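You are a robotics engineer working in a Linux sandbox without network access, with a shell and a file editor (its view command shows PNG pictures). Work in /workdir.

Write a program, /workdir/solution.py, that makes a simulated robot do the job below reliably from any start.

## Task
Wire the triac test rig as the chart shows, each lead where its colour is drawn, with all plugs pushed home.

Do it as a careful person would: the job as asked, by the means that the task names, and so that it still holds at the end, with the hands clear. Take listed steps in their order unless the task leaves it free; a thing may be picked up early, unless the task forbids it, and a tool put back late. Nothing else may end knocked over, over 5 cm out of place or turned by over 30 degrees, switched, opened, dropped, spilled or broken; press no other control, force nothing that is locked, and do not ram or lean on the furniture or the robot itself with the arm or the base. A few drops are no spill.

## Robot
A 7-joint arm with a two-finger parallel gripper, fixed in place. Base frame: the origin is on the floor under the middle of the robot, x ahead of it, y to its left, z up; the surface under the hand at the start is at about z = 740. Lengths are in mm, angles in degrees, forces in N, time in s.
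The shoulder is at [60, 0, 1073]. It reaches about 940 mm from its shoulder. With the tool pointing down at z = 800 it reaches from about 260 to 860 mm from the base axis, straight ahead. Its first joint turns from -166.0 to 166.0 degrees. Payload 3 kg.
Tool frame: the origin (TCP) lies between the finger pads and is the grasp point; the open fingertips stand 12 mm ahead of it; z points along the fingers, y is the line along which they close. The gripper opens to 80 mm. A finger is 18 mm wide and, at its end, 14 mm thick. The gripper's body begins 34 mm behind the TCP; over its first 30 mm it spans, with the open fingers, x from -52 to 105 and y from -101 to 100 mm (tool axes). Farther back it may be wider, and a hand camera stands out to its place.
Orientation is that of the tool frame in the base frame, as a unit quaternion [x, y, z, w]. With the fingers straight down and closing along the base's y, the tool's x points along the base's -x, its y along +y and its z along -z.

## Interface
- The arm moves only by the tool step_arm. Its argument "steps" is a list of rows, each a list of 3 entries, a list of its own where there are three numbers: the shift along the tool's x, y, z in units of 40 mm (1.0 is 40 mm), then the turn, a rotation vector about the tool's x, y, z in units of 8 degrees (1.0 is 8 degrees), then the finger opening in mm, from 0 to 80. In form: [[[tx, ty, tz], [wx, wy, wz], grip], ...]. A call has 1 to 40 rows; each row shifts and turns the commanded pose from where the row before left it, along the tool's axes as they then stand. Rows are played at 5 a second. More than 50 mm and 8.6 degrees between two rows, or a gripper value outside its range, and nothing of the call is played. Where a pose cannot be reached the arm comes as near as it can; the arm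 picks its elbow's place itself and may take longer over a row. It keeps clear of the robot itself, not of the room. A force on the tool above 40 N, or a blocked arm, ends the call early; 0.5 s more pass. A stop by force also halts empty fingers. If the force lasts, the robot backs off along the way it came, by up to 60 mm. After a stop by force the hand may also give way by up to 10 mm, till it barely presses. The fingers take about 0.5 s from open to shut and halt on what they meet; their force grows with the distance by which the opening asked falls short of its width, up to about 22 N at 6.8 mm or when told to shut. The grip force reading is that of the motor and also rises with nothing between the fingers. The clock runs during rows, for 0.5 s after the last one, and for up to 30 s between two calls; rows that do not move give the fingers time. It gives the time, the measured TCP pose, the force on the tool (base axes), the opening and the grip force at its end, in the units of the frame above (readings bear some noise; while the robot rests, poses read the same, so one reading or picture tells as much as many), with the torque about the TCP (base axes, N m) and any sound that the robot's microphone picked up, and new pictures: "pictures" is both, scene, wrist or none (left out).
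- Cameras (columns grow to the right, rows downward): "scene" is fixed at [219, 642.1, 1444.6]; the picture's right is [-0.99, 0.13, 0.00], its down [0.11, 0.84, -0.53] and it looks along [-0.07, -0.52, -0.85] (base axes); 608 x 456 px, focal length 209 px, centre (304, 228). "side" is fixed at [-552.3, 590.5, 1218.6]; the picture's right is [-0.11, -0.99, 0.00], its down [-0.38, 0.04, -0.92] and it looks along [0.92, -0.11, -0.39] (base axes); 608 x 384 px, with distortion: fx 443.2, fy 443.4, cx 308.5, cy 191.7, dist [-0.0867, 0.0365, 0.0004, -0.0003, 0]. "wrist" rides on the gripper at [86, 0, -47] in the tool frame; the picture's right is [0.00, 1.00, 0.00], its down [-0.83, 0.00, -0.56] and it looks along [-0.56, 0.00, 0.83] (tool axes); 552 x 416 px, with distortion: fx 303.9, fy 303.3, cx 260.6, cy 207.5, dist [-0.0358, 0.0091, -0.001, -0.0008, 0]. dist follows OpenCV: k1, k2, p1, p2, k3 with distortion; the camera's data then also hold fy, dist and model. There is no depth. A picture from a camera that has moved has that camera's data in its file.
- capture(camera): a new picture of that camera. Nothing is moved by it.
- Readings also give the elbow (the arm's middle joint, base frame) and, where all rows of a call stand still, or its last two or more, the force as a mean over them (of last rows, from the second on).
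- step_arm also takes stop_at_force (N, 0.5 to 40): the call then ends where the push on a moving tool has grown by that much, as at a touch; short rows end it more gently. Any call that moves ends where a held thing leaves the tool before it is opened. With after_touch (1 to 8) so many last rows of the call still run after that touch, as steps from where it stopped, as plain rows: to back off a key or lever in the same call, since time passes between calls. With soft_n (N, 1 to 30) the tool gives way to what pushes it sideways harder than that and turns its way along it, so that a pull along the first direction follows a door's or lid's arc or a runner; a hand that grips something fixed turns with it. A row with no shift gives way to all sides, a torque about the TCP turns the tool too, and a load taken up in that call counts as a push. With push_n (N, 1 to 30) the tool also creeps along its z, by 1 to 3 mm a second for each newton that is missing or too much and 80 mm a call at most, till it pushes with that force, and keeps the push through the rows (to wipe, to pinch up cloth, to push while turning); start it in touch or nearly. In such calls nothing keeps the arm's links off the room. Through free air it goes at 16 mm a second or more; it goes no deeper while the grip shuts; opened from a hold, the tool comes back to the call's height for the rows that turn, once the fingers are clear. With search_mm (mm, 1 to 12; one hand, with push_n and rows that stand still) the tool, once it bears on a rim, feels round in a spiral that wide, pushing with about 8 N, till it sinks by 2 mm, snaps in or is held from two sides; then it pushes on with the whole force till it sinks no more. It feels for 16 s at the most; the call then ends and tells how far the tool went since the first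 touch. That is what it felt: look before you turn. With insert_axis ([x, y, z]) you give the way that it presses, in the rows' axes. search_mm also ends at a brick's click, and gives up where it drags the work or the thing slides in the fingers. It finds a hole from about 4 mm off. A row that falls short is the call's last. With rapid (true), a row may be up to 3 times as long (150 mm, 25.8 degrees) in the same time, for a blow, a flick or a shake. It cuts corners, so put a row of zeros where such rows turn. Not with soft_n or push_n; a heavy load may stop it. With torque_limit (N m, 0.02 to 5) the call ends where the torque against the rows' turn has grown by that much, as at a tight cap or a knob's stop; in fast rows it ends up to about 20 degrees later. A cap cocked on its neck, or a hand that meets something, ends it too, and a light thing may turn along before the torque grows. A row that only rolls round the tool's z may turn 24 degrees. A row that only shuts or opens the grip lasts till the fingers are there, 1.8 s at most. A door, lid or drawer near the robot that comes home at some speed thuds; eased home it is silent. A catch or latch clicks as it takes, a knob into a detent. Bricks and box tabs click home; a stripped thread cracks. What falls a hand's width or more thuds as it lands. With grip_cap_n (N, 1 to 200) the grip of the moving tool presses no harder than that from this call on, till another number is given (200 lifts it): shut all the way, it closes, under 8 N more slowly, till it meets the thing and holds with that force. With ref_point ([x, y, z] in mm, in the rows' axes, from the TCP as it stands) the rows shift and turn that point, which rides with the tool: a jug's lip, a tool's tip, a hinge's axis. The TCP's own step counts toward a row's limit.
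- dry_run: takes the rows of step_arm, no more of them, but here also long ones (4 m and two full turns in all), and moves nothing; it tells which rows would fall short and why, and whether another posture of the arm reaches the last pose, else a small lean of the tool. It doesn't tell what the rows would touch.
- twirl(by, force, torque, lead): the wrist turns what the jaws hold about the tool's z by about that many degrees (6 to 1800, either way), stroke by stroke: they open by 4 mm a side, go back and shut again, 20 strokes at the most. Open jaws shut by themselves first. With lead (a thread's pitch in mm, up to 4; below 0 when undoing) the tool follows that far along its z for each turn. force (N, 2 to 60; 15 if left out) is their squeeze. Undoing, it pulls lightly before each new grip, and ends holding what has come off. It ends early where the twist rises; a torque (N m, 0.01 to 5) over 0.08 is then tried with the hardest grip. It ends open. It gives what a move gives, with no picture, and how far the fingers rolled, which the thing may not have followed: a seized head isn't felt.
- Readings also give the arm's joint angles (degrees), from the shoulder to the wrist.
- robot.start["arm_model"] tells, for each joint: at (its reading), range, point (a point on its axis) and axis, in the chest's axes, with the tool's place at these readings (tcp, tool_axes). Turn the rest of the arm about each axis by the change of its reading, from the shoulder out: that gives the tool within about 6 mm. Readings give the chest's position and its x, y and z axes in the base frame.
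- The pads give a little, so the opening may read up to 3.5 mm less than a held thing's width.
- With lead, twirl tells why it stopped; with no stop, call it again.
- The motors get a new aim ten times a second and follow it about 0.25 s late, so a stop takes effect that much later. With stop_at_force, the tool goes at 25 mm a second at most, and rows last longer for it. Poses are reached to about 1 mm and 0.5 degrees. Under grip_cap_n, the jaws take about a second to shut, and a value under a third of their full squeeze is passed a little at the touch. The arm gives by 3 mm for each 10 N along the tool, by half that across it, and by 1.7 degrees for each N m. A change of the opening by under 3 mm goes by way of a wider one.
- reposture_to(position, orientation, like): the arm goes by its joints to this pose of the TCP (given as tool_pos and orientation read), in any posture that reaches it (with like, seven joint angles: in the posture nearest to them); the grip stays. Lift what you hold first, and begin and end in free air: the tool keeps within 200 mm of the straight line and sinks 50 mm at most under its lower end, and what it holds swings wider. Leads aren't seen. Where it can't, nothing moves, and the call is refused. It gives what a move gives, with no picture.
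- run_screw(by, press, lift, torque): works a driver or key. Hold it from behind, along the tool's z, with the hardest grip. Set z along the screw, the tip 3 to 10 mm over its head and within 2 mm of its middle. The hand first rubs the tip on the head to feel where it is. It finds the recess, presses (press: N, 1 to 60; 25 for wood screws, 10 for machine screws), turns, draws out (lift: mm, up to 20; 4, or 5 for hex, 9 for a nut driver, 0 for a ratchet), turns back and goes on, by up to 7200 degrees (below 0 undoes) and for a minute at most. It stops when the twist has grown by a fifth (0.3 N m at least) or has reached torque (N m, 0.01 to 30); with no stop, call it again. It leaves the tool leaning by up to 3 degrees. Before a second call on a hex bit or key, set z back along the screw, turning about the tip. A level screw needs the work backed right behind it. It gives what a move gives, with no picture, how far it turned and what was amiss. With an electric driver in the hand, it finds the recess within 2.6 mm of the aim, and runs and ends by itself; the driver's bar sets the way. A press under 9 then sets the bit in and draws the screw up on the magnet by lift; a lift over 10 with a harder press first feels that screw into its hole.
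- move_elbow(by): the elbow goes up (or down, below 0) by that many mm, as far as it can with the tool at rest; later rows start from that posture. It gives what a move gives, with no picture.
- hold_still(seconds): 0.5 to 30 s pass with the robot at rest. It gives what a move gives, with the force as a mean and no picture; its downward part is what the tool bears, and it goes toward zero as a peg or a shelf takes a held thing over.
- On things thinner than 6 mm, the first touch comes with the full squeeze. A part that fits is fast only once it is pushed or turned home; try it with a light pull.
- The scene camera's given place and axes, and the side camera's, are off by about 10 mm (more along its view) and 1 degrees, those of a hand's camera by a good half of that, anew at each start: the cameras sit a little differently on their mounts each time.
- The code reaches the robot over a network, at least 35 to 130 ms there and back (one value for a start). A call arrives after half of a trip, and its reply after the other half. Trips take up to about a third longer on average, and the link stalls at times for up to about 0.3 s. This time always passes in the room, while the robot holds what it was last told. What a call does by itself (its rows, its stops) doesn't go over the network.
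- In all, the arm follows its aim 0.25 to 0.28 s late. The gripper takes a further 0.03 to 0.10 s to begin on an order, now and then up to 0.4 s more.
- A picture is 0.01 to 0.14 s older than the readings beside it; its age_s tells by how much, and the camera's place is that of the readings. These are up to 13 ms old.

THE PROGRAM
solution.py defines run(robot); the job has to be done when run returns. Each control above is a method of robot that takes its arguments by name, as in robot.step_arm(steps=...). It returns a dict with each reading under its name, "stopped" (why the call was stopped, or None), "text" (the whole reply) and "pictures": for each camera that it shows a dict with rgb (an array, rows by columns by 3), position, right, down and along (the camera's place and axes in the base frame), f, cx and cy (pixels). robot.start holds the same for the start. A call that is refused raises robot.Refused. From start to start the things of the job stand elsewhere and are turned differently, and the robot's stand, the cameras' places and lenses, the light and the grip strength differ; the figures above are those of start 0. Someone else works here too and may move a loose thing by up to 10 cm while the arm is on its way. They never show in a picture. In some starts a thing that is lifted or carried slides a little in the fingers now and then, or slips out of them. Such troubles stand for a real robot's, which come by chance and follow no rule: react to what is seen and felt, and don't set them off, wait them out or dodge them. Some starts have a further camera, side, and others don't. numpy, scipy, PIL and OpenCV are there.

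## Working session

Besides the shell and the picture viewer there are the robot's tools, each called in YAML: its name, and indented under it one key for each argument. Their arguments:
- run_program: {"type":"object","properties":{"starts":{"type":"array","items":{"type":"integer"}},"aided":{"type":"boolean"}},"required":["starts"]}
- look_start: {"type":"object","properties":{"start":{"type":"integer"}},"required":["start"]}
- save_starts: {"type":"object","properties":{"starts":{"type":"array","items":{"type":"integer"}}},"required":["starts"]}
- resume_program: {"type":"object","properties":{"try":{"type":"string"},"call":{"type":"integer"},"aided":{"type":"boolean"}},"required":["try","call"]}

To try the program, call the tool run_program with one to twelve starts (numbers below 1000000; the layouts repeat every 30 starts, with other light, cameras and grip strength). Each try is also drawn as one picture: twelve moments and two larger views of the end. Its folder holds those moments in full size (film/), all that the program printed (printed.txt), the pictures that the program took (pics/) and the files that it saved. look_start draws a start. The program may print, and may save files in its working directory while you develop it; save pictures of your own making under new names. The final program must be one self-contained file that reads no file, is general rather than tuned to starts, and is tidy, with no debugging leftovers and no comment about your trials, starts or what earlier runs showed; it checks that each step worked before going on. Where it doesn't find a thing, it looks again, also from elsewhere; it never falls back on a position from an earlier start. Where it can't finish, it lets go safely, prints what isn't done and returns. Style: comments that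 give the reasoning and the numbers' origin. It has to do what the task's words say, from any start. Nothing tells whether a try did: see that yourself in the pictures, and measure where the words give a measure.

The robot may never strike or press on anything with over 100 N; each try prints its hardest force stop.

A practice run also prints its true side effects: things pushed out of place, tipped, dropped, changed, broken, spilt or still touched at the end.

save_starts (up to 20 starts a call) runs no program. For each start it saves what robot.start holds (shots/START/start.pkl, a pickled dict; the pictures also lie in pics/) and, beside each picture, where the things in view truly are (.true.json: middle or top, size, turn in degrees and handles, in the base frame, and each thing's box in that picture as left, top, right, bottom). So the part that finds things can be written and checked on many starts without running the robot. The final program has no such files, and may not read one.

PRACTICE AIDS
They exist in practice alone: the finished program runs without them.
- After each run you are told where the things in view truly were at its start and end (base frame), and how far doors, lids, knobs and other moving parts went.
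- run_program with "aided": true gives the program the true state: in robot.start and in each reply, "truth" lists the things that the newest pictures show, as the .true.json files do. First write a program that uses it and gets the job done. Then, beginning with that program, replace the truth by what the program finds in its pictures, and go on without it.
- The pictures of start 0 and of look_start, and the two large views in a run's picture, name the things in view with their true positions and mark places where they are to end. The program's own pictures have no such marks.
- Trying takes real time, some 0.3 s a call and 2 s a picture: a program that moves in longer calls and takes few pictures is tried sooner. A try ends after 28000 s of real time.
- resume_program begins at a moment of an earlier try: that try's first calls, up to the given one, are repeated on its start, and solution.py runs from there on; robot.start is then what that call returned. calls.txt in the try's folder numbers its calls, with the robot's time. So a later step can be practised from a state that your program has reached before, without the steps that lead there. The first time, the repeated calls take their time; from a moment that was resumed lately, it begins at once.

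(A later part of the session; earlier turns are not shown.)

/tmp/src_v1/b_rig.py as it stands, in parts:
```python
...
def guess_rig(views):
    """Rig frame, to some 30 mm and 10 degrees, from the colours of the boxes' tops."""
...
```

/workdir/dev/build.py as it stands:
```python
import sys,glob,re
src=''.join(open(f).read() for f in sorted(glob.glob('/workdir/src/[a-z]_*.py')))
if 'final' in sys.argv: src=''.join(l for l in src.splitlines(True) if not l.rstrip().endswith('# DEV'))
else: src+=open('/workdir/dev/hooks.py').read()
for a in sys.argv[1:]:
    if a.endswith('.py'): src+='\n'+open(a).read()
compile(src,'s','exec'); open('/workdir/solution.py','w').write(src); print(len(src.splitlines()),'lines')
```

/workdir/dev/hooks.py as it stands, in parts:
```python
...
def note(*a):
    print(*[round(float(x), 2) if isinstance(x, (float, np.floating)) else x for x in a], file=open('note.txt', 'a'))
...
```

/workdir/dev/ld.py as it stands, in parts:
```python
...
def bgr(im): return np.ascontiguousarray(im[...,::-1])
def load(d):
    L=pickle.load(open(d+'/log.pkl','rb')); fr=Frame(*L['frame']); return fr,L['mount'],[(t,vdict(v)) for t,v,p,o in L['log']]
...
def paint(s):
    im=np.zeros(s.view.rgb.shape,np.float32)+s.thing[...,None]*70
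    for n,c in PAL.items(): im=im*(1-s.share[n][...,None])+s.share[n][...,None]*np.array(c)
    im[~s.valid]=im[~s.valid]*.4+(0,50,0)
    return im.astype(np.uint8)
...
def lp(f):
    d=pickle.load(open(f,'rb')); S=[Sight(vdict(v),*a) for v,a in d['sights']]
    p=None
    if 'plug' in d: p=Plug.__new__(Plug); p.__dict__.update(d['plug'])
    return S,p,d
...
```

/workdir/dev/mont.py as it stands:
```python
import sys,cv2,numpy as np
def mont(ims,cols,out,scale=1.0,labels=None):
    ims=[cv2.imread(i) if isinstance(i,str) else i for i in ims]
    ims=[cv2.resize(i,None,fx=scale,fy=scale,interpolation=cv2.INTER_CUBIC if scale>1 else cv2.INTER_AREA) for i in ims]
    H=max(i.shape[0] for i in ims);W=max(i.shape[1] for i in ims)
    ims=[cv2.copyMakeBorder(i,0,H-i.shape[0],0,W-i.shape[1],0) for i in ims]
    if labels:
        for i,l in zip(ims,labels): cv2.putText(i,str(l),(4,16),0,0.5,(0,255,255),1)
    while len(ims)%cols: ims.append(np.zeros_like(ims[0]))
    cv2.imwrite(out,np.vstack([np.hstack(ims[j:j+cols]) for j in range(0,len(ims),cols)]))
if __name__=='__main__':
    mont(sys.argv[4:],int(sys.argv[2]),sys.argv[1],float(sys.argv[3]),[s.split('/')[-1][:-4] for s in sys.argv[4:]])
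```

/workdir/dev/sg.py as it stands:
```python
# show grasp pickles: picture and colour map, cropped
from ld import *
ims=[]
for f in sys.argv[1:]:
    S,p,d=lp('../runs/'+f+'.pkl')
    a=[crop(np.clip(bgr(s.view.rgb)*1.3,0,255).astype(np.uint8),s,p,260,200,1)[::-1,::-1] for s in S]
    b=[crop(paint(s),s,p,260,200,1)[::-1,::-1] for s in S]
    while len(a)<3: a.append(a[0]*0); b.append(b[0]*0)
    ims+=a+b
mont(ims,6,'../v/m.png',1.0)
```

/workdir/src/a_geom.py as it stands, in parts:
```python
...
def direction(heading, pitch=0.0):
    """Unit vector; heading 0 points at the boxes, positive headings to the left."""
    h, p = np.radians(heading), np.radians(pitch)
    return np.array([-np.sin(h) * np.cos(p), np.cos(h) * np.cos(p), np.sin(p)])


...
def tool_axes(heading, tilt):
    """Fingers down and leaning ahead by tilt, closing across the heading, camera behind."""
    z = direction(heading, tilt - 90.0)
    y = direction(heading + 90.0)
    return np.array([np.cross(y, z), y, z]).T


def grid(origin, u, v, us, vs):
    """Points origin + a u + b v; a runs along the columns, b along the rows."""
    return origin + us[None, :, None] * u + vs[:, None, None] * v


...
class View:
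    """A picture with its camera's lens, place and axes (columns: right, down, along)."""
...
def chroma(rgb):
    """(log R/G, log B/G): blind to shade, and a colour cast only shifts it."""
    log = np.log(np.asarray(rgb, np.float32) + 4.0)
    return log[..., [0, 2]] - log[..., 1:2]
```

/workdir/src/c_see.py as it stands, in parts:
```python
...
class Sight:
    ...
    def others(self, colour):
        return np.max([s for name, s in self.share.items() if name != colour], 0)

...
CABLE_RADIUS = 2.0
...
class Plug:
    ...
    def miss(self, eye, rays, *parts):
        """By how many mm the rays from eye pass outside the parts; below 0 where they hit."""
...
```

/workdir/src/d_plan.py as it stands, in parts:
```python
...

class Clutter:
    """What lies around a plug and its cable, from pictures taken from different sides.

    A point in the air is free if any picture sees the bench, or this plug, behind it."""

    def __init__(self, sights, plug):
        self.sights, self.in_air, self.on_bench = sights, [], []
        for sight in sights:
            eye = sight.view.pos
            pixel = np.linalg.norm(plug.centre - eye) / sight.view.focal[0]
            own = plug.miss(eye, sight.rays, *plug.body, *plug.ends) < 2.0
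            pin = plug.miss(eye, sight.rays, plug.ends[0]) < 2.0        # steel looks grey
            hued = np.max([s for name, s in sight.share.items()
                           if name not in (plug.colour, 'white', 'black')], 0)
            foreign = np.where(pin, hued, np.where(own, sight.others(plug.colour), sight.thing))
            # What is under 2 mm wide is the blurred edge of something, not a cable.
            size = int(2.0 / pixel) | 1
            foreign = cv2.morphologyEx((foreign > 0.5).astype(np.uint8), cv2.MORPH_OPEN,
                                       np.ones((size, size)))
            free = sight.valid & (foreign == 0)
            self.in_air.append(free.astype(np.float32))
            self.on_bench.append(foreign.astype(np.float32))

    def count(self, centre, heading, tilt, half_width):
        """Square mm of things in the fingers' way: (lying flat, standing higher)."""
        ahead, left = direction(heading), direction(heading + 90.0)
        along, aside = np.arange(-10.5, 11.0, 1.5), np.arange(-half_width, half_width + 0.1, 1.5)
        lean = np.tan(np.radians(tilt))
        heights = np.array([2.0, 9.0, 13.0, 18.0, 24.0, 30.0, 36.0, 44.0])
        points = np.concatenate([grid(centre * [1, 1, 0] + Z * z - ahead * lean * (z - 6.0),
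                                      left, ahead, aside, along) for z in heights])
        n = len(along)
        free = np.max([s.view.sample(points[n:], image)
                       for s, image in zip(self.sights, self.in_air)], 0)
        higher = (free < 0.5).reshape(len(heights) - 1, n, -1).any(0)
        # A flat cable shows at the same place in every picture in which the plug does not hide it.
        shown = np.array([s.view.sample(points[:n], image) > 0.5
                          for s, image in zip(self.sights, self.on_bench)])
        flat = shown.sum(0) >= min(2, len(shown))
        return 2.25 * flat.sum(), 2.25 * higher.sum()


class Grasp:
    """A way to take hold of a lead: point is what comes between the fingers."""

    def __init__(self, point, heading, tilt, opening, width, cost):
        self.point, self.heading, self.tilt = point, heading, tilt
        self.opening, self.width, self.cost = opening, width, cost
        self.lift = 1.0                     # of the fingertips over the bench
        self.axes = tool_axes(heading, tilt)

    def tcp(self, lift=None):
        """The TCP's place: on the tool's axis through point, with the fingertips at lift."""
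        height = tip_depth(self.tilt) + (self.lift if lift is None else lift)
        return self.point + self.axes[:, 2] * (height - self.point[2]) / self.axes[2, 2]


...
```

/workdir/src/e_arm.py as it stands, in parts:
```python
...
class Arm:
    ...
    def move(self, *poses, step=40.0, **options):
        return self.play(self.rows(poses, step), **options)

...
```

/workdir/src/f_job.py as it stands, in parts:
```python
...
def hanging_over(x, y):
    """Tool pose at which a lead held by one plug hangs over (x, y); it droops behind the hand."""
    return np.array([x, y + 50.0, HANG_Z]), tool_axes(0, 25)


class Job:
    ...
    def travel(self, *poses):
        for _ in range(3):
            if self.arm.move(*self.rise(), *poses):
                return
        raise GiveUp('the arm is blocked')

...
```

```bash
cd /workdir && sed -n 122,146p runs/011_start31/note.txt | cut -c1-200; awk -F'[= ]+' '{ if ($3>540 && $3<640) print }' runs/011_start31/moves.txt | cut -c1-130; ls runs/011_start31/film
```

```text
  grasp None socket 0 place [-123. -150.    6.]
    [pic 34 grasp]
DRAW OUT yellow
  seen Stretch yellow [ -63.1 -169.6   11.2] 10.29 13.13 0.78 3
  grasp ('along 0 skew 0 tilt 10 open 13 w 4 lift 1.0 cost 1.1', [0, 4])
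    [pic 35 grasp]
  picked [ 0.8 -0.3  0.6] 2.1 [-0.1 -0.1  0.1]
check empty [0, 4, 9, 10] 1:-14.3/-14.1 2:-14.5/-14.3 3:-12.5/-14.3/-12.7 5:-13.9/-14.4/-13.8 6:-13.9/-14.7/-14.5 7:-12.1/-12.6 8:-14.3/-14.4/-13.8 11:-14.3/-13.5
    [pic 36 check]
survey t=592 yel(-179,-117,165) ora(88,-221,76) ora(155,-170,68) yel(232,-73,-160) taken 8
    [pic 37 survey]
order ('yellow', 'orange') {'orange': 2, 'yellow': 2}
try yellow [-179.4 -116.8    6. ] 165.4
    [pic 38 gone]
try yellow [231.7 -73.5   6. ] -159.94
    [pic 39 gone]
DRAW OUT yellow
    [pic 40 gone]
    [pic 41 gone]
  seen Stretch yellow [159.7 -69.7   3.4] -62.22 -32.96 0.29 3
    [pic 42 badfit]
  seen Stretch yellow [180.1 -38.4   2.8] -6.15 -17.02 0.42 3
    [pic 43 badfit]
check empty [0, 4, 9, 10] 1:-14.1/-14.4 2:-14.4/-14.3 3:-12.9/-14.1/-5.4 5:-14.1/-14.3/-14.1 6:-13.9/-14.5/-14.1 7:-12.3/-12.5 8:-14.6/-13.0 11:-14.6
    [pic 44 check]
      t=540.3 [ -61.9 -185.1  103.7] F[-0.3 -0.2  0.2] op 12.9 [] None []
      t=541.3 [ -60.4 -177.9   59.3] F[-0.8 -0.1  0.3] op 12.9 [] None []
      t=542.3 [ -63.4 -174.3   35.2] F[ 0.2 -0.2  0.4] op 12.9 [] None []
      t=543.1 [ -62.4 -173.8   34.7] F[-0.6  0.1  0.2] op 12.9 [] None []
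      t=545.3 [ -62.3 -170.5   15. ] F[0.8 0.3 0.4] op 12.9 ['stop_at_force'] None []
      t=546.5 [ -62.2 -170.5   15. ] F[-0.1 -0.1  0.1] op 2.1 [] None []
      t=549.8 [ -62.8 -130.   237.8] F[0.  0.9 0. ] op 2.0 [] None []
      t=559.3 [-61.2 -90.6 459.8] F[-0.8 -0.1 -0.1] op 1.8 ['stop_at_force'] None []
      t=563.1 [-259.9 -205.4  441.1] F[0.9 0.5 0.7] op 1.9 [] None []
      t=569.9 [  20.9 -218.4   75.4] F[ 0.1 -0.   0.2] op 1.9 [] None []
      t=571.4 [  52.2 -234.1   53.6] F[-0.3 -0.2 -0.1] op 1.9 [] None []
      t=574.0 [  48.5 -227.6   16.7] F[0.3 0.6 0.6] op 1.9 ['stop_at_force'] None []
      t=575.1 [  48.6 -227.7   16.8] F[ 0.   0.1 -0. ] op 14.2 [] None []
      t=576.4 [  49.  -243.   104.7] F[-0.2  0.1 -0.5] op 14.2 [] None []
      t=578.4 [214.6 -62.  194.7] F[0.6 0.8 0.4] op 2.4 [] None []
      t=580.9 [ 75.6 -44.8 194.1] F[-0.  -0.4 -0.1] op 2.4 [] None []
      t=582.6 [-73.1 -43.9 192. ] F[ 0.7 -0.   0.3] op 2.1 [] None []
      t=585.2 [-217.8  -42.2  195.9] F[ 0.8  0.3 -0.6] op 2.1 [] None []
      t=589.1 [-150.1 -131.5  243.6] F[-0.3  0.1 -0.3] op 2.4 [] None []
      t=591.6 [ 152.9 -133.3  247.5] F[ 0.5 -0.   0. ] op 2.4 [] None []
      t=598.6 [-191.5  -94.1  103.5] F[0.  0.2 0.6] op 2.4 [] None []
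      t=603.5 [241.7 -50.1 102.5] F[-0.3  0.   0.1] op 2.4 [] None []
      t=609.5 [184.8 -96.7  99.2] F[-0.1  0.2  0.1] op 2.4 [] None []
      t=612.6 [227.4 -60.3  98.9] F[ 0.2 -0.9 -0.5] op 2.4 [] None []
      t=616.0 [165.  -56.6  99.5] F[ 0.1 -0.6  0.4] op 2.3 [] None []
      t=619.8 [ 86.3 -67.4  97.8] F[-0.5  0.   0.2] op 2.4 [] None []
      t=621.5 [ 198.8 -134.7   98.5] F[ 0.7 -0.8 -0.4] op 2.4 [] None []
      t=623.9 [168.6 -35.1  99.2] F[ 0.4 -0.1 -0.8] op 2.4 [] None []
      t=626.5 [114.3 -77.   97.4] F[ 0.4  0.4 -0.4] op 2.4 [] None []
      t=628.4 [246.2 -72.5  98.2] F[-1.1  0.1 -0.2] op 2.4 [] None []
      t=630.3 [216.  -62.6 193.7] F[ 0.2 -0.2 -0.1] op 2.4 [] None []
      t=632.1 [ 72.8 -43.7 192. ] F[ 0.5 -0.  -0.1] op 2.4 [] None []
      t=633.9 [-73.  -43.3 194.5] F[ 1.1  0.2 -0.8] op 2.4 [] None []
      t=635.7 [-216.8  -44.2  193.4] F[-0.3  0.6 -0.5] op 2.4 [] None []
      t=638.9 [-150.5 -133.   248.1] F[ 0.5  0.5 -0.4] op 2.4 [] None []
00_0s.png
01_50s.png
02_84s.png
03_122s.png
04_171s.png
05_244s.png
06_304s.png
07_422s.png
08_581s.png
09_761s.png
10_845s.png
11_950s.png
```

View /workdir/runs/011_start31/film/08_581s.png

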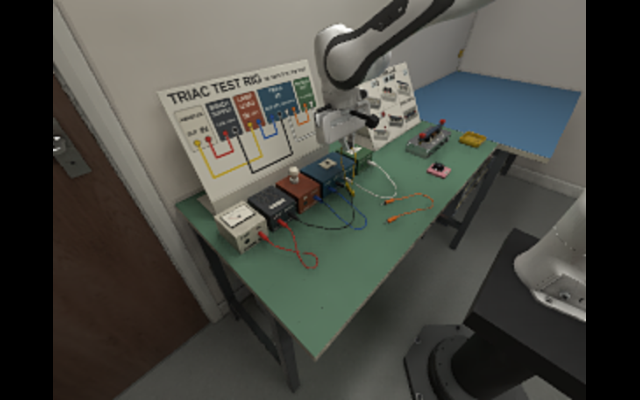

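```bash
cd /workdir && cat > dev/exp.py <<'EOF'
def run(robot):
    job = Job(robot); arm = job.arm
    arm.frame = guess_rig([View(p) for p in robot.start['pictures'].values()]); arm.grip = 11.0
    job.travel((np.array([0, -170, 220.]), tool_axes(0, 15)))
    def J(tag): note(tag, 't', arm.reply['time'], arm.pos, np.array(arm.reply['joint angles']), round(arm.reply['elbow'][2]))
    def up(tag):
        try:
            arm.reply = robot.move_elbow(by=150)
            J('   ' + tag); note('      ', [l for l in arm.reply['text'].split('\n') if l.split(':')[0] not in _KEYS][:3])
        except robot.Refused as e: note('refused', str(e)[:200])
    for i, (x0, x1) in enumerate(((-90, 150), (200, 90), (0, 250), (260, -100), (200, 90), (0, 250))):
        job.travel((np.array([x0, -140, 75.]), tool_axes(-50, 10))); J('low')
        top = hanging_over(x0, -140.)
        arm.move(((arm.pos + top[0]) / 2, tool_axes(0, 12)), step=30.)
        arm.move(top, step=30.)
        over, ax = hanging_over(x1, -118.)
        arm.move((over, ax), step=30.); J('over')
        if i in (2, 3): up('elbow')
        arm.move((over - 45 * Z, ax), (over + [0, -120, -190], tool_axes(0, 14)), step=25.)
        arm.move((np.array([x1, -170, 160.]), tool_axes(0, 10)), step=30.); J('bow')
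        if i in (1, 3): up('elbow')
    job.travel((np.array([0, -190, 300.]), tool_axes(0, 10))); J('safe')
    p = np.array(arm.reply['tool_pos']); q = arm.reply['joint angles']
    az = np.degrees(np.arctan2(p[1], p[0] - 60))
    try:
        arm.reply = robot.reposture_to(position=p.tolist(), orientation=list(arm.reply['orientation']), like=[az, 0, 0, 130, 0, 40, 45])
        J('reposture'); note([l for l in arm.reply['text'].split('\n') if l.split(':')[0] not in _KEYS][:3])
    except robot.Refused as e: note('refused', str(e)[:300])
EOF
python dev/build.py dev/exp.py
```

```text
1448 lines
```

run_program:
  starts: [37]

```text
start 37: the program ran to its end; ended at 88 s after 43 calls; force stops 0; side effects: none; picture: runs/013_start37/film.png
truly, at the start (base frame, mm): red lead middle [274.0, 466.0, 744.0]; red plug middle [294.0, 573.0, 746.0], turned -24.0 degrees; red plug middle [338.0, 552.0, 746.0], turned -23.0 degrees; yellow lead middle [377.0, 395.0, 743.0]; yellow plug middle [443.0, 482.0, 746.0], turned -52.0 degrees; yellow plug middle [473.0, 445.0, 746.0], turned -52.0 degrees; blue lead middle [104.0, 518.0, 743.0]; blue plug middle [172.0, 602.0, 746.0], turned -52.0 degrees; blue plug middle [201.0, 565.0, 746.0], turned -52.0 degrees; black lead middle [424.0, 307.0, 743.0]; black plug middle [511.0, 372.0, 746.0], turned -66.0 degrees; black plug middle [530.0, 328.0, 746.0], turned -66.0 degrees; white lead middle [257.0, 410.0, 743.0]; white plug middle [342.0, 475.0, 746.0], turned -64.0 degrees; white plug middle [363.0, 431.0, 746.0], turned -64.0 degrees; orange lead middle [480.0, 174.0, 743.0]
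truly, at the end (base frame, mm): red lead middle [274.0, 466.0, 744.0]; red plug middle [294.0, 573.0, 746.0], turned -24.0 degrees; red plug middle [338.0, 552.0, 746.0], turned -23.0 degrees; yellow lead middle [377.0, 395.0, 743.0]; yellow plug middle [443.0, 482.0, 746.0], turned -52.0 degrees; yellow plug middle [473.0, 445.0, 746.0], turned -52.0 degrees; blue lead middle [104.0, 518.0, 743.0]; blue plug middle [172.0, 602.0, 746.0], turned -52.0 degrees; blue plug middle [201.0, 565.0, 746.0], turned -52.0 degrees; black lead middle [424.0, 307.0, 743.0]; black plug middle [511.0, 372.0, 746.0], turned -66.0 degrees; black plug middle [530.0, 328.0, 746.0], turned -66.0 degrees; white lead middle [257.0, 410.0, 743.0]; white plug middle [342.0, 475.0, 746.0], turned -64.0 degrees; white plug middle [363.0, 431.0, 746.0], turned -64.0 degrees; orange lead middle [480.0, 174.0, 743.0]
```

```bash
cd /workdir && cut -c1-260 runs/013_start37/note.txt; python dev/build.py
```

```text
low t 5.7 [ -91.3 -138.5   74.5] [ 83.6  25.3 -18.7 130.9  -4.3  22.   76.2] 1324
over t 12.1 [149.3 -70.3 459.7] [ 66.2 -10.5 -27.5 118.5  -2.5  45.6  -5.7] 1398
bow t 16.1 [ 149.2 -170.9  159.9] [ 66.    4.9 -28.8 145.9  10.6  20.5 -17.2] 1383
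low t 18.3 [ 200.1 -139.2   75.6] [ 70.   27.5 -33.2 134.8  27.4  16.5  20.1] 1317
over t 23.9 [ 90.3 -67.2 459.3] [ 71.6 -10.6 -26.6 118.6  -6.3  46.    2.8] 1397
bow t 27.9 [  91.  -170.1  159.8] [ 72.1   4.1 -28.2 146.9   7.   20.1  -7.4] 1382
   elbow t 28.8 [  90.8 -170.5  159.4] [ 72.1   4.1 -28.2 147.    7.   19.9  -7.3] 1384
       ['out of reach, approached as far as the arm can: row 1']
low t 31.0 [  -0.5 -138.4   75.2] [ 92.   26.5 -33.8 135.5  16.3  18.9  51.6] 1324
over t 37.9 [248.7 -67.2 462.4] [ 92.2 -10.3 -61.7 112.5  -3.2  48.2 -14.6] 1391
   elbow t 38.8 [249.1 -67.5 462.3] [ 92.1 -10.4 -61.6 112.6  -3.5  48.1 -14.3] 1391
       ['out of reach, approached as far as the arm can: row 1']
bow t 42.9 [ 250.2 -169.1  160.9] [ 83.4  15.  -56.2 138.7  34.7  27.6 -46.4] 1365
low t 45.1 [ 260.  -140.7   75.1] [ 81.   39.  -49.3 129.1  55.3  25.8  -5.2] 1284
over t 52.8 [-101.1  -68.5  457.6] [ 94.6  -5.4 -30.2 113.  -14.6  48.6  26.3] 1394
   elbow t 53.7 [-100.8  -68.5  457.7] [ 94.6  -5.4 -30.2 113.1 -14.5  48.5  26.2] 1394
       ['out of reach, approached as far as the arm can: row 1']
bow t 57.7 [ -99.5 -170.2  159.3] [ 95.2   8.9 -29.3 141.    2.2  22.2  19.5] 1373
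   elbow t 58.6 [ -99.5 -170.5  159.5] [ 95.3   8.8 -29.4 141.1   1.9  22.2  19.7] 1373
       ['out of reach, approached as far as the arm can: row 1']
low t 60.9 [ 200.8 -140.6   76.4] [ 70.1  27.2 -33.3 135.2  27.1  16.1  20.3] 1322
over t 66.8 [ 89.6 -68.1 458.8] [ 69.8 -10.6 -24.8 118.8  -6.   45.9   2.4] 1398
bow t 70.8 [  90.3 -170.6  158.6] [ 70.7   4.1 -26.9 147.    5.7  19.8  -6. ] 1382
low t 73.0 [  -0.6 -140.    76.4] [ 90.4  25.6 -32.4 136.1  14.4  18.2  52.5] 1331
over t 79.8 [248.7 -68.7 460.9] [ 88.5 -10.  -58.4 113.4  -2.3  47.3 -14.9] 1393
bow t 84.0 [ 249.9 -170.2  160.4] [ 84.3  15.1 -56.9 139.1  34.6  27.  -46.1] 1367
safe t 86.3 [   1.3 -189.7  301.5] [ 95.7 -20.7 -40.6 142.7 -21.3  45.2  25.2] 1393
reposture t 87.6 [   1.6 -189.9  301.5] [ 79.5 -17.4 -25.  143.2 -12.7  43.5  18.7] 1395
[]
1419 lines
```

```bash
cd /workdir && sed -n 90,99p runs/011_start33/note.txt | cut -c1-170; sed -n 99,111p runs/011_start37/note.txt | cut -c1-170; grep -h '  grasp ' runs/011_*/note.txt | awk '{print $1,$2,$3,$4,$5,$6,$7,$8,$9,$13,$15,$16,$17}' | sort | uniq -c | sort -rn | head -40
```

```text
survey t=458 blu(-268,-171,-38) blu(-230,-200,-38) whi(-112,-100,-47) whi(-44,-98,-31) taken 8
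    [pic 26 survey]
order ('white', 'blue') {'yellow': 1}
try white [-43.9 -97.6   6. ] -31.38
  seen Plug white [-43.  -97.2   6.8] -32.19 -0.52 0.81 3
  grasp ('along -1 skew 0 tilt 10 open 24 w 12 lift 1.0 cost 0.8', [0, 0]) socket 11 place [ 147. -150.    6.]
    [pic 27 grasp]
  picked [0.5 0.9 0.3] 10.9 [ 0.  -0.1 -0. ]
      t=478.1 [-43.5 -97.4 156.5] F[-0.9 -1.3  1.4] op 11.0 [] stopped in row 11: the force on the tool passed its limit at 42 N (the readings are from after the stop); t
check empty [5, 6, 8, 11] 0:-15.8/-15.0 1:-15.0/-14.5 2:-14.6/-14.6 3:-14.6/-15.0/-14.4 4:-14.7/-15.2/-15.3 7:-13.5/-14.7/-13.7 9:-14.6/-14.5 10:-14.2/-14.8
order ('white', 'blue') {'red': 1, 'yellow': 1}
try white [-103.3 -120.9    6. ] 56.95
  seen Plug white [-101.  -122.4    8. ] 55.82 3.57 0.9 3
  grasp None socket 11 place [ 150. -150.    6.]
    [pic 32 grasp]
try white [ -32.2 -148.     6. ] -94.67
  seen Plug white [ -34.2 -148.4    7.3] -94.27 -0.62 0.88 3
  grasp ('along -4 skew 12 tilt 10 open 28 w 12 lift 1.0 cost 1.5', [0, 0]) socket 11 place [ 150. -150.    6.]
    [pic 33 grasp]
  picked [0.2 0.1 0.7] 11.1 [-0.7  0.8  0.2]
      t=497.8 [ -40.8 -129.2  123.3] F[-3.3 10.4 -9.5] op 11.5 [] stopped in row 10: the force on the tool passed its limit at 52 N (the readings are from after the stop)
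      t=500.4 [ -42.8 -143.1   91.3] F[-3.3 13.4 -4.5] op 11.5 [] stopped in row 6: the force on the tool passed its limit at 51 N (the readings are from after the stop);
check empty [] 0:-14.9/-13.7 1:-13.5/-13.3 2:-13.5/-14.3/-13.4 3:-13.9/-12.0 4:-13.7/-14.7/-14.7 5: 6: 7:-12.8/-14.4/-14.0 8: 9:-14.0/-15.1 10:-13.8/-15.3 11:
     57 grasp ('along -4 skew 0 tilt 10 open 24 1.0 0.0', [0, 0])
      4 grasp None socket 0 place [-123. -150. 6.]     
      3 grasp None socket 9 place [ 290. -150. 6.]    
      3 grasp ('along 0 skew 0 tilt 10 open 18 1.0 0.2', [0, 0])
      3 grasp ('along -4 skew 12 tilt 10 open 28 1.0 1.5', [0, 0])
      2 grasp None socket 8 place None       
      2 grasp None socket 10 place [ 107. -150. 6.]    
      2 grasp None socket 0 place [-122. -150. 6.]     
      2 grasp None socket 0 place None       
      2 grasp ('along -4 skew 0 tilt 18 open 24 1.0 0.8', [0, 0])
      2 grasp ('along -1 skew 0 tilt 10 open 24 1.0 0.8', [0, 0])
      1 grasp None socket 11 place [ 150. -150. 6.]    
      1 grasp None           
      1 grasp ('along 0 skew 0 tilt 10 open 18 1.0 0.3', [0, 0])
      1 grasp ('along 0 skew 0 tilt 10 open 13 1.0 1.1', [0, 4])
      1 grasp ('along 0 skew -15 tilt 10 open 13 1.0 2.2', [0, 0])
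      1 grasp ('along -7 skew 0 tilt 10 open 24 1.0 0.8', [0, 2])
      1 grasp ('along -7 skew 0 tilt 10 open 18 1.0 1.8', [0, 4])
      1 grasp ('along -7 skew -36 tilt 10 open 40 1.0 5.2', [0, 2])
      1 grasp ('along -4 skew 24 tilt 10 open 33 4.5 6.0', [110, 0])
      1 grasp ('along -4 skew 0 tilt 10 open 24 4.5 3.0', [67, 0])
      1 grasp ('along -4 skew 0 tilt 10 open 24 4.5 3.0', [42, 0])
      1 grasp ('along -4 skew 0 tilt 10 open 24 4.5 3.0', [103, 0])
      1 grasp ('along -4 skew 0 tilt 10 open 24 10.7 3.0', [38, 0])
      1 grasp ('along -4 skew 0 tilt 10 open 24 1.0 0.0', [0, 4])
      1 grasp ('along -4 skew 0 tilt 10 open 24 1.0 0.0', [0, 2])
      1 grasp ('along -4 skew 0 tilt 10 open 18 1.0 1.0', [0, 0])
      1 grasp ('along -4 skew -12 tilt 10 open 28 1.0 1.5', [2, 0])
      1 grasp ('along -13 skew 24 tilt 10 open 33 4.5 8.2', [103, 0])
      1 grasp ('along -13 skew -36 tilt 10 open 40 1.0 6.8', [0, 0])
      1 grasp ('along -1 skew 0 tilt 10 open 24 1.0 0.8', [4, 0])
```

```bash
cd /workdir && cp -r src /tmp/src_v2 && cd dev && python sg.py 011_start33/d27_grasp 011_start37/d33_grasp && python -c "
import cv2,numpy as np
a=[cv2.imread('../runs/%s.jpg'%f) for f in ('011_start33/d27_grasp','011_start37/d33_grasp')]
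cv2.imwrite('../v/n.png',cv2.resize(np.vstack([x[40:260] for x in a]),None,fx=1.5,fy=1.5))"
```

```text
(no output)
```

View /workdir/v/n.png

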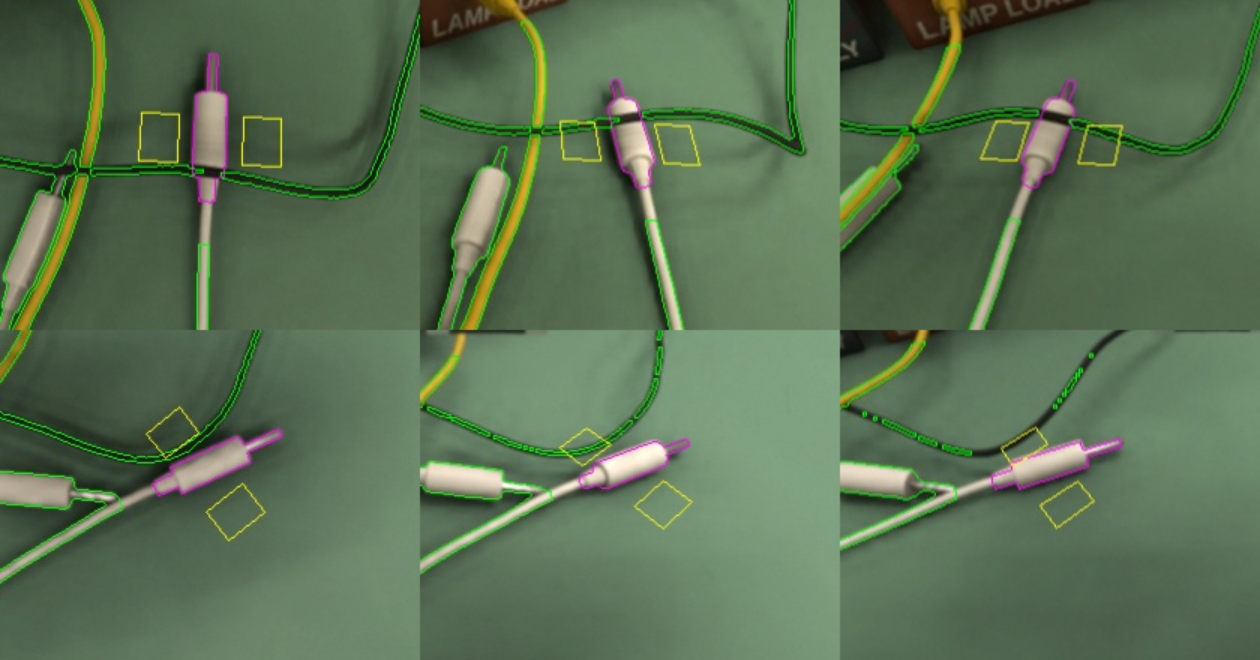

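```bash
cd /workdir/dev && cat > t14.py <<'EOF'
from ld import *
S,p,d=lp('../runs/011_start37/d33_grasp.pkl')
ims=[]
for s in S:
    rgb=cv2.GaussianBlur(s.view.rgb.astype(np.float32),(0,0),.6); L=np.log(rgb[...,1]+4)
    bh=cv2.morphologyEx(L,cv2.MORPH_BLACKHAT,np.ones((15,15)))
    ims+=[bgr(s.view.rgb)[::-1,::-1],paint(s)[::-1,::-1],cv2.cvtColor(np.clip(bh*400,0,255).astype(np.uint8),cv2.COLOR_GRAY2BGR)[::-1,::-1]]
    m=(bh>0.45)&s.valid
    print(s.view.pos,np.median(chroma(rgb)[m],0),np.median(chroma(rgb)[s.valid],0),np.percentile(bh[m],[10,50,90]))
mont(ims,3,'../v/m.png',0.8)
EOF
python t14.py
```

```text
[ -62.88 -189.83  182.32] [-0.   -0.21] [-0.22 -0.22] [0.5  0.72 1.02]
[-163.38 -228.58  143.95] [ 0.47 -0.22] [-0.22 -0.23] [0.49 0.69 1.  ]
[ -49.9  -293.29  145.58] [-0.12 -0.21] [-0.23 -0.23] [0.49 0.72 1.11]
```

View /workdir/v/m.png

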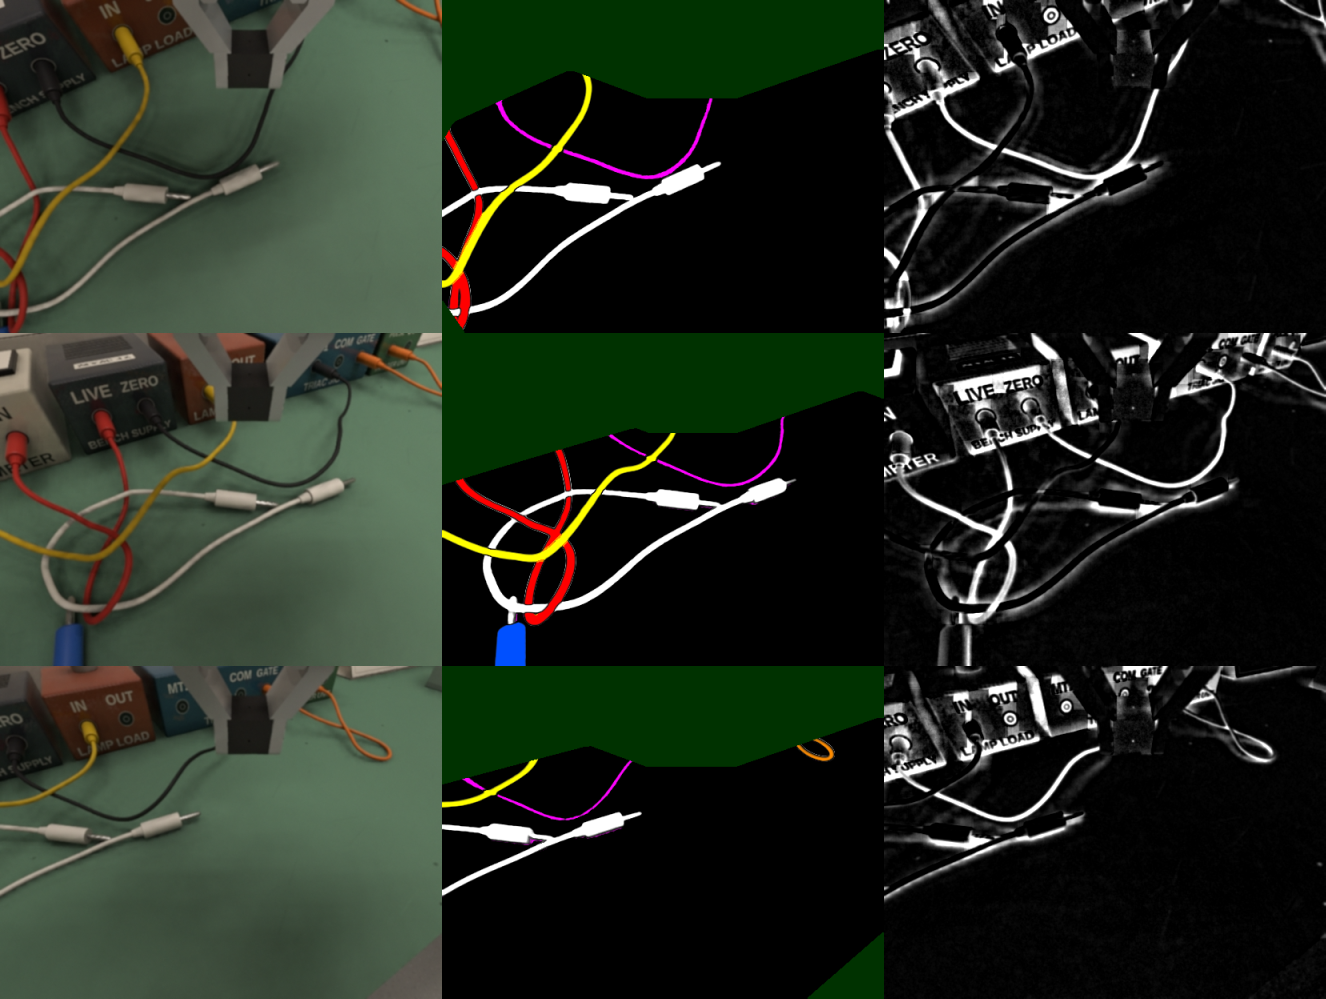

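```bash
cd /workdir && python - <<'EOF'
import re
p='src/d_plan.py'; s=open(p).read()
old=s[s.index("class Clutter:"):s.index("class Grasp:")]
new='''class Clutter:
    """What lies around a plug and its cable, from pictures taken from different sides.

    A point in the air is free if any picture sees the bench, or this plug, behind it."""

    def __init__(self, sights, plug):
        self.sights, self.shown, self.free, self.well_free = sights, [], [], []
        for sight in sights:
            eye = sight.view.pos
            pixel = np.linalg.norm(plug.centre - eye) / sight.view.focal[0]
            own = plug.miss(eye, sight.rays, *plug.body, *plug.ends) < 2.0
            pin = plug.miss(eye, sight.rays, plug.ends[0]) < 2.0        # steel looks grey
            hued = np.max([s for name, s in sight.share.items()
                           if name not in (plug.colour, 'white', 'black')], 0)
            foreign = np.where(pin, hued, np.where(own, sight.others(plug.colour), sight.thing))
            # Only the core of a black cable is told from a shadow.
            foreign = np.maximum(foreign, cv2.dilate(sight.share['black'] * ~own, np.ones((3, 3))))
            # What is under 2 mm wide is the blurred edge of something, not a cable.
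            square = np.ones(2 * [int(2.0 / pixel) | 1])
            foreign = cv2.morphologyEx(np.float32(foreign > 0.5), cv2.MORPH_OPEN, square)
            self.shown.append(foreign)
            self.free.append(sight.valid * (1 - foreign))
            self.well_free.append(sight.valid * (1 - cv2.dilate(foreign, square)))

    def count(self, centre, heading, tilt, half_width):
        """Square mm of things in the fingers' way: (lying flat, standing higher)."""
        ahead, left = direction(heading), direction(heading + 90.0)
        along, aside = np.arange(-10.5, 11.0, 1.5), np.arange(-half_width, half_width + 0.1, 1.5)
        lean = np.tan(np.radians(tilt))

        def sample(images, heights):
            """Truth values by picture, height, row and column."""
            points = np.concatenate([grid(centre * [1, 1, 0] + Z * z - ahead * lean * (z - 6.0),
                                          left, ahead, aside, along) for z in heights])
            return np.array([sight.view.sample(points, image).reshape(len(heights), len(along), -1)
                             for sight, image in zip(self.sights, images)]) > 0.5

        # A flat cable shows at the same place in every picture in which the plug does not hide it.
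        flat = sample(self.shown, [CABLE_RADIUS])[:, 0].sum(0) >= 2
        # The outlines of a cable in the air meet only within about 2 mm of its height. They are
        # widened for safety, though not so low down that flat cables would seem to reach there.
        free = np.r_[sample(self.free, [9.0, 11.0, 13.0]).any(0),
                     sample(self.well_free, np.arange(15.0, 48.0, 2.0)).any(0)]
        return 2.25 * flat.sum(), 2.25 * (~free).any(0).sum()


'''
open(p,'w').write(s.replace(old,new))
EOF
cd dev && cat > t15.py <<'EOF'
import sys,glob,pickle,numpy as np
from multiprocessing import Pool
def lib(d):
    ns={}
    for f in sorted(glob.glob(d+'/[a-z]_*.py')): exec(compile(open(f).read(),f,'exec'),ns)
    ns['in_reach']=lambda *a:True
    return ns
L=[lib('/tmp/src_v2'),lib('/workdir/src')]
def one(f):
    d=pickle.load(open(f,'rb')); out=[]
    for ns in L:
        S=[]
        for v,a in d['sights']:
            w=ns['View'].__new__(ns['View']); w.__dict__.update(v); S.append(ns['Sight'](w,*a))
        cable=d['plug']['centre'][2]<3 or ('Stretch' in d.get('kind',''))
        K=ns['Plug']; p=K.__new__(K); p.__dict__.update(d['plug'])
        if cable: return None
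        g=ns['plugging_grasp'](p,5,ns['Clutter'](S,p),ns['Frame'](),set())
        out.append('None' if g is None else 'al %.0f sk %.0f op %.0f lift %.1f cost %.1f'%((g.point-p.centre)@p.axis,ns['wrap'](g.heading-p.heading),g.opening,g.lift,g.cost))
    return f[8:-10],d['plug']['colour'],out
if __name__=='__main__':
    fs=sorted(glob.glob('../runs/01[01]_*/d*_grasp.pkl'))
    R=[r for r in Pool(4).map(one,fs) if r]
    print(len(R),'none:',[sum(r[2][i]=='None' for r in R) for i in (0,1)])
    for r in R:
        if r[2][0]!=r[2][1]: print(r)
EOF
nproc; time python t15.py
```

```text
2
129 none: [25, 29]
('010_start0/d40', 'yellow', ['al -4 sk 0 op 24 lift 1.0 cost 0.0', 'al -4 sk 0 op 18 lift 1.0 cost 1.0'])
('010_start0/d46', 'white', ['al -1 sk 24 op 27 lift 1.0 cost 5.5', 'None'])
('010_start0/d52', 'white', ['al -1 sk 24 op 27 lift 1.0 cost 5.5', 'None'])
('010_start4/d26', 'orange', ['al -4 sk 0 op 18 lift 4.5 cost 4.0', 'al -13 sk -12 op 28 lift 4.5 cost 6.8'])
('011_start31/d12', 'white', ['al -7 sk -36 op 40 lift 1.0 cost 5.2', 'al -10 sk -36 op 40 lift 1.0 cost 6.0'])
('011_start31/d35', 'yellow', ['al -4 sk -12 op 22 lift 8.8 cost 5.5', 'None'])
('011_start31/d47', 'orange', ['al -4 sk 0 op 24 lift 1.0 cost 0.0', 'al -4 sk -12 op 28 lift 1.0 cost 1.5'])
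('011_start31/d52', 'yellow', ['al -4 sk 0 op 24 lift 1.0 cost 0.0', 'al -7 sk 0 op 24 lift 1.0 cost 0.8'])
('011_start32/d29', 'black', ['al -4 sk 0 op 24 lift 1.0 cost 0.0', 'al -1 sk 0 op 24 lift 1.0 cost 0.8'])
('011_start33/d35', 'white', ['al -4 sk 0 op 24 lift 4.5 cost 3.0', 'al -7 sk -24 op 33 lift 1.0 cost 3.8'])
('011_start37/d33', 'white', ['al -4 sk 0 op 24 lift 1.0 cost 0.0', 'None'])
('011_start39/d35', 'yellow', ['al -7 sk 0 op 18 lift 1.0 cost 1.8', 'al -13 sk 0 op 18 lift 1.0 cost 3.2'])
real	2m48.522s
user	5m12.416s
sys	0m13.420s
```

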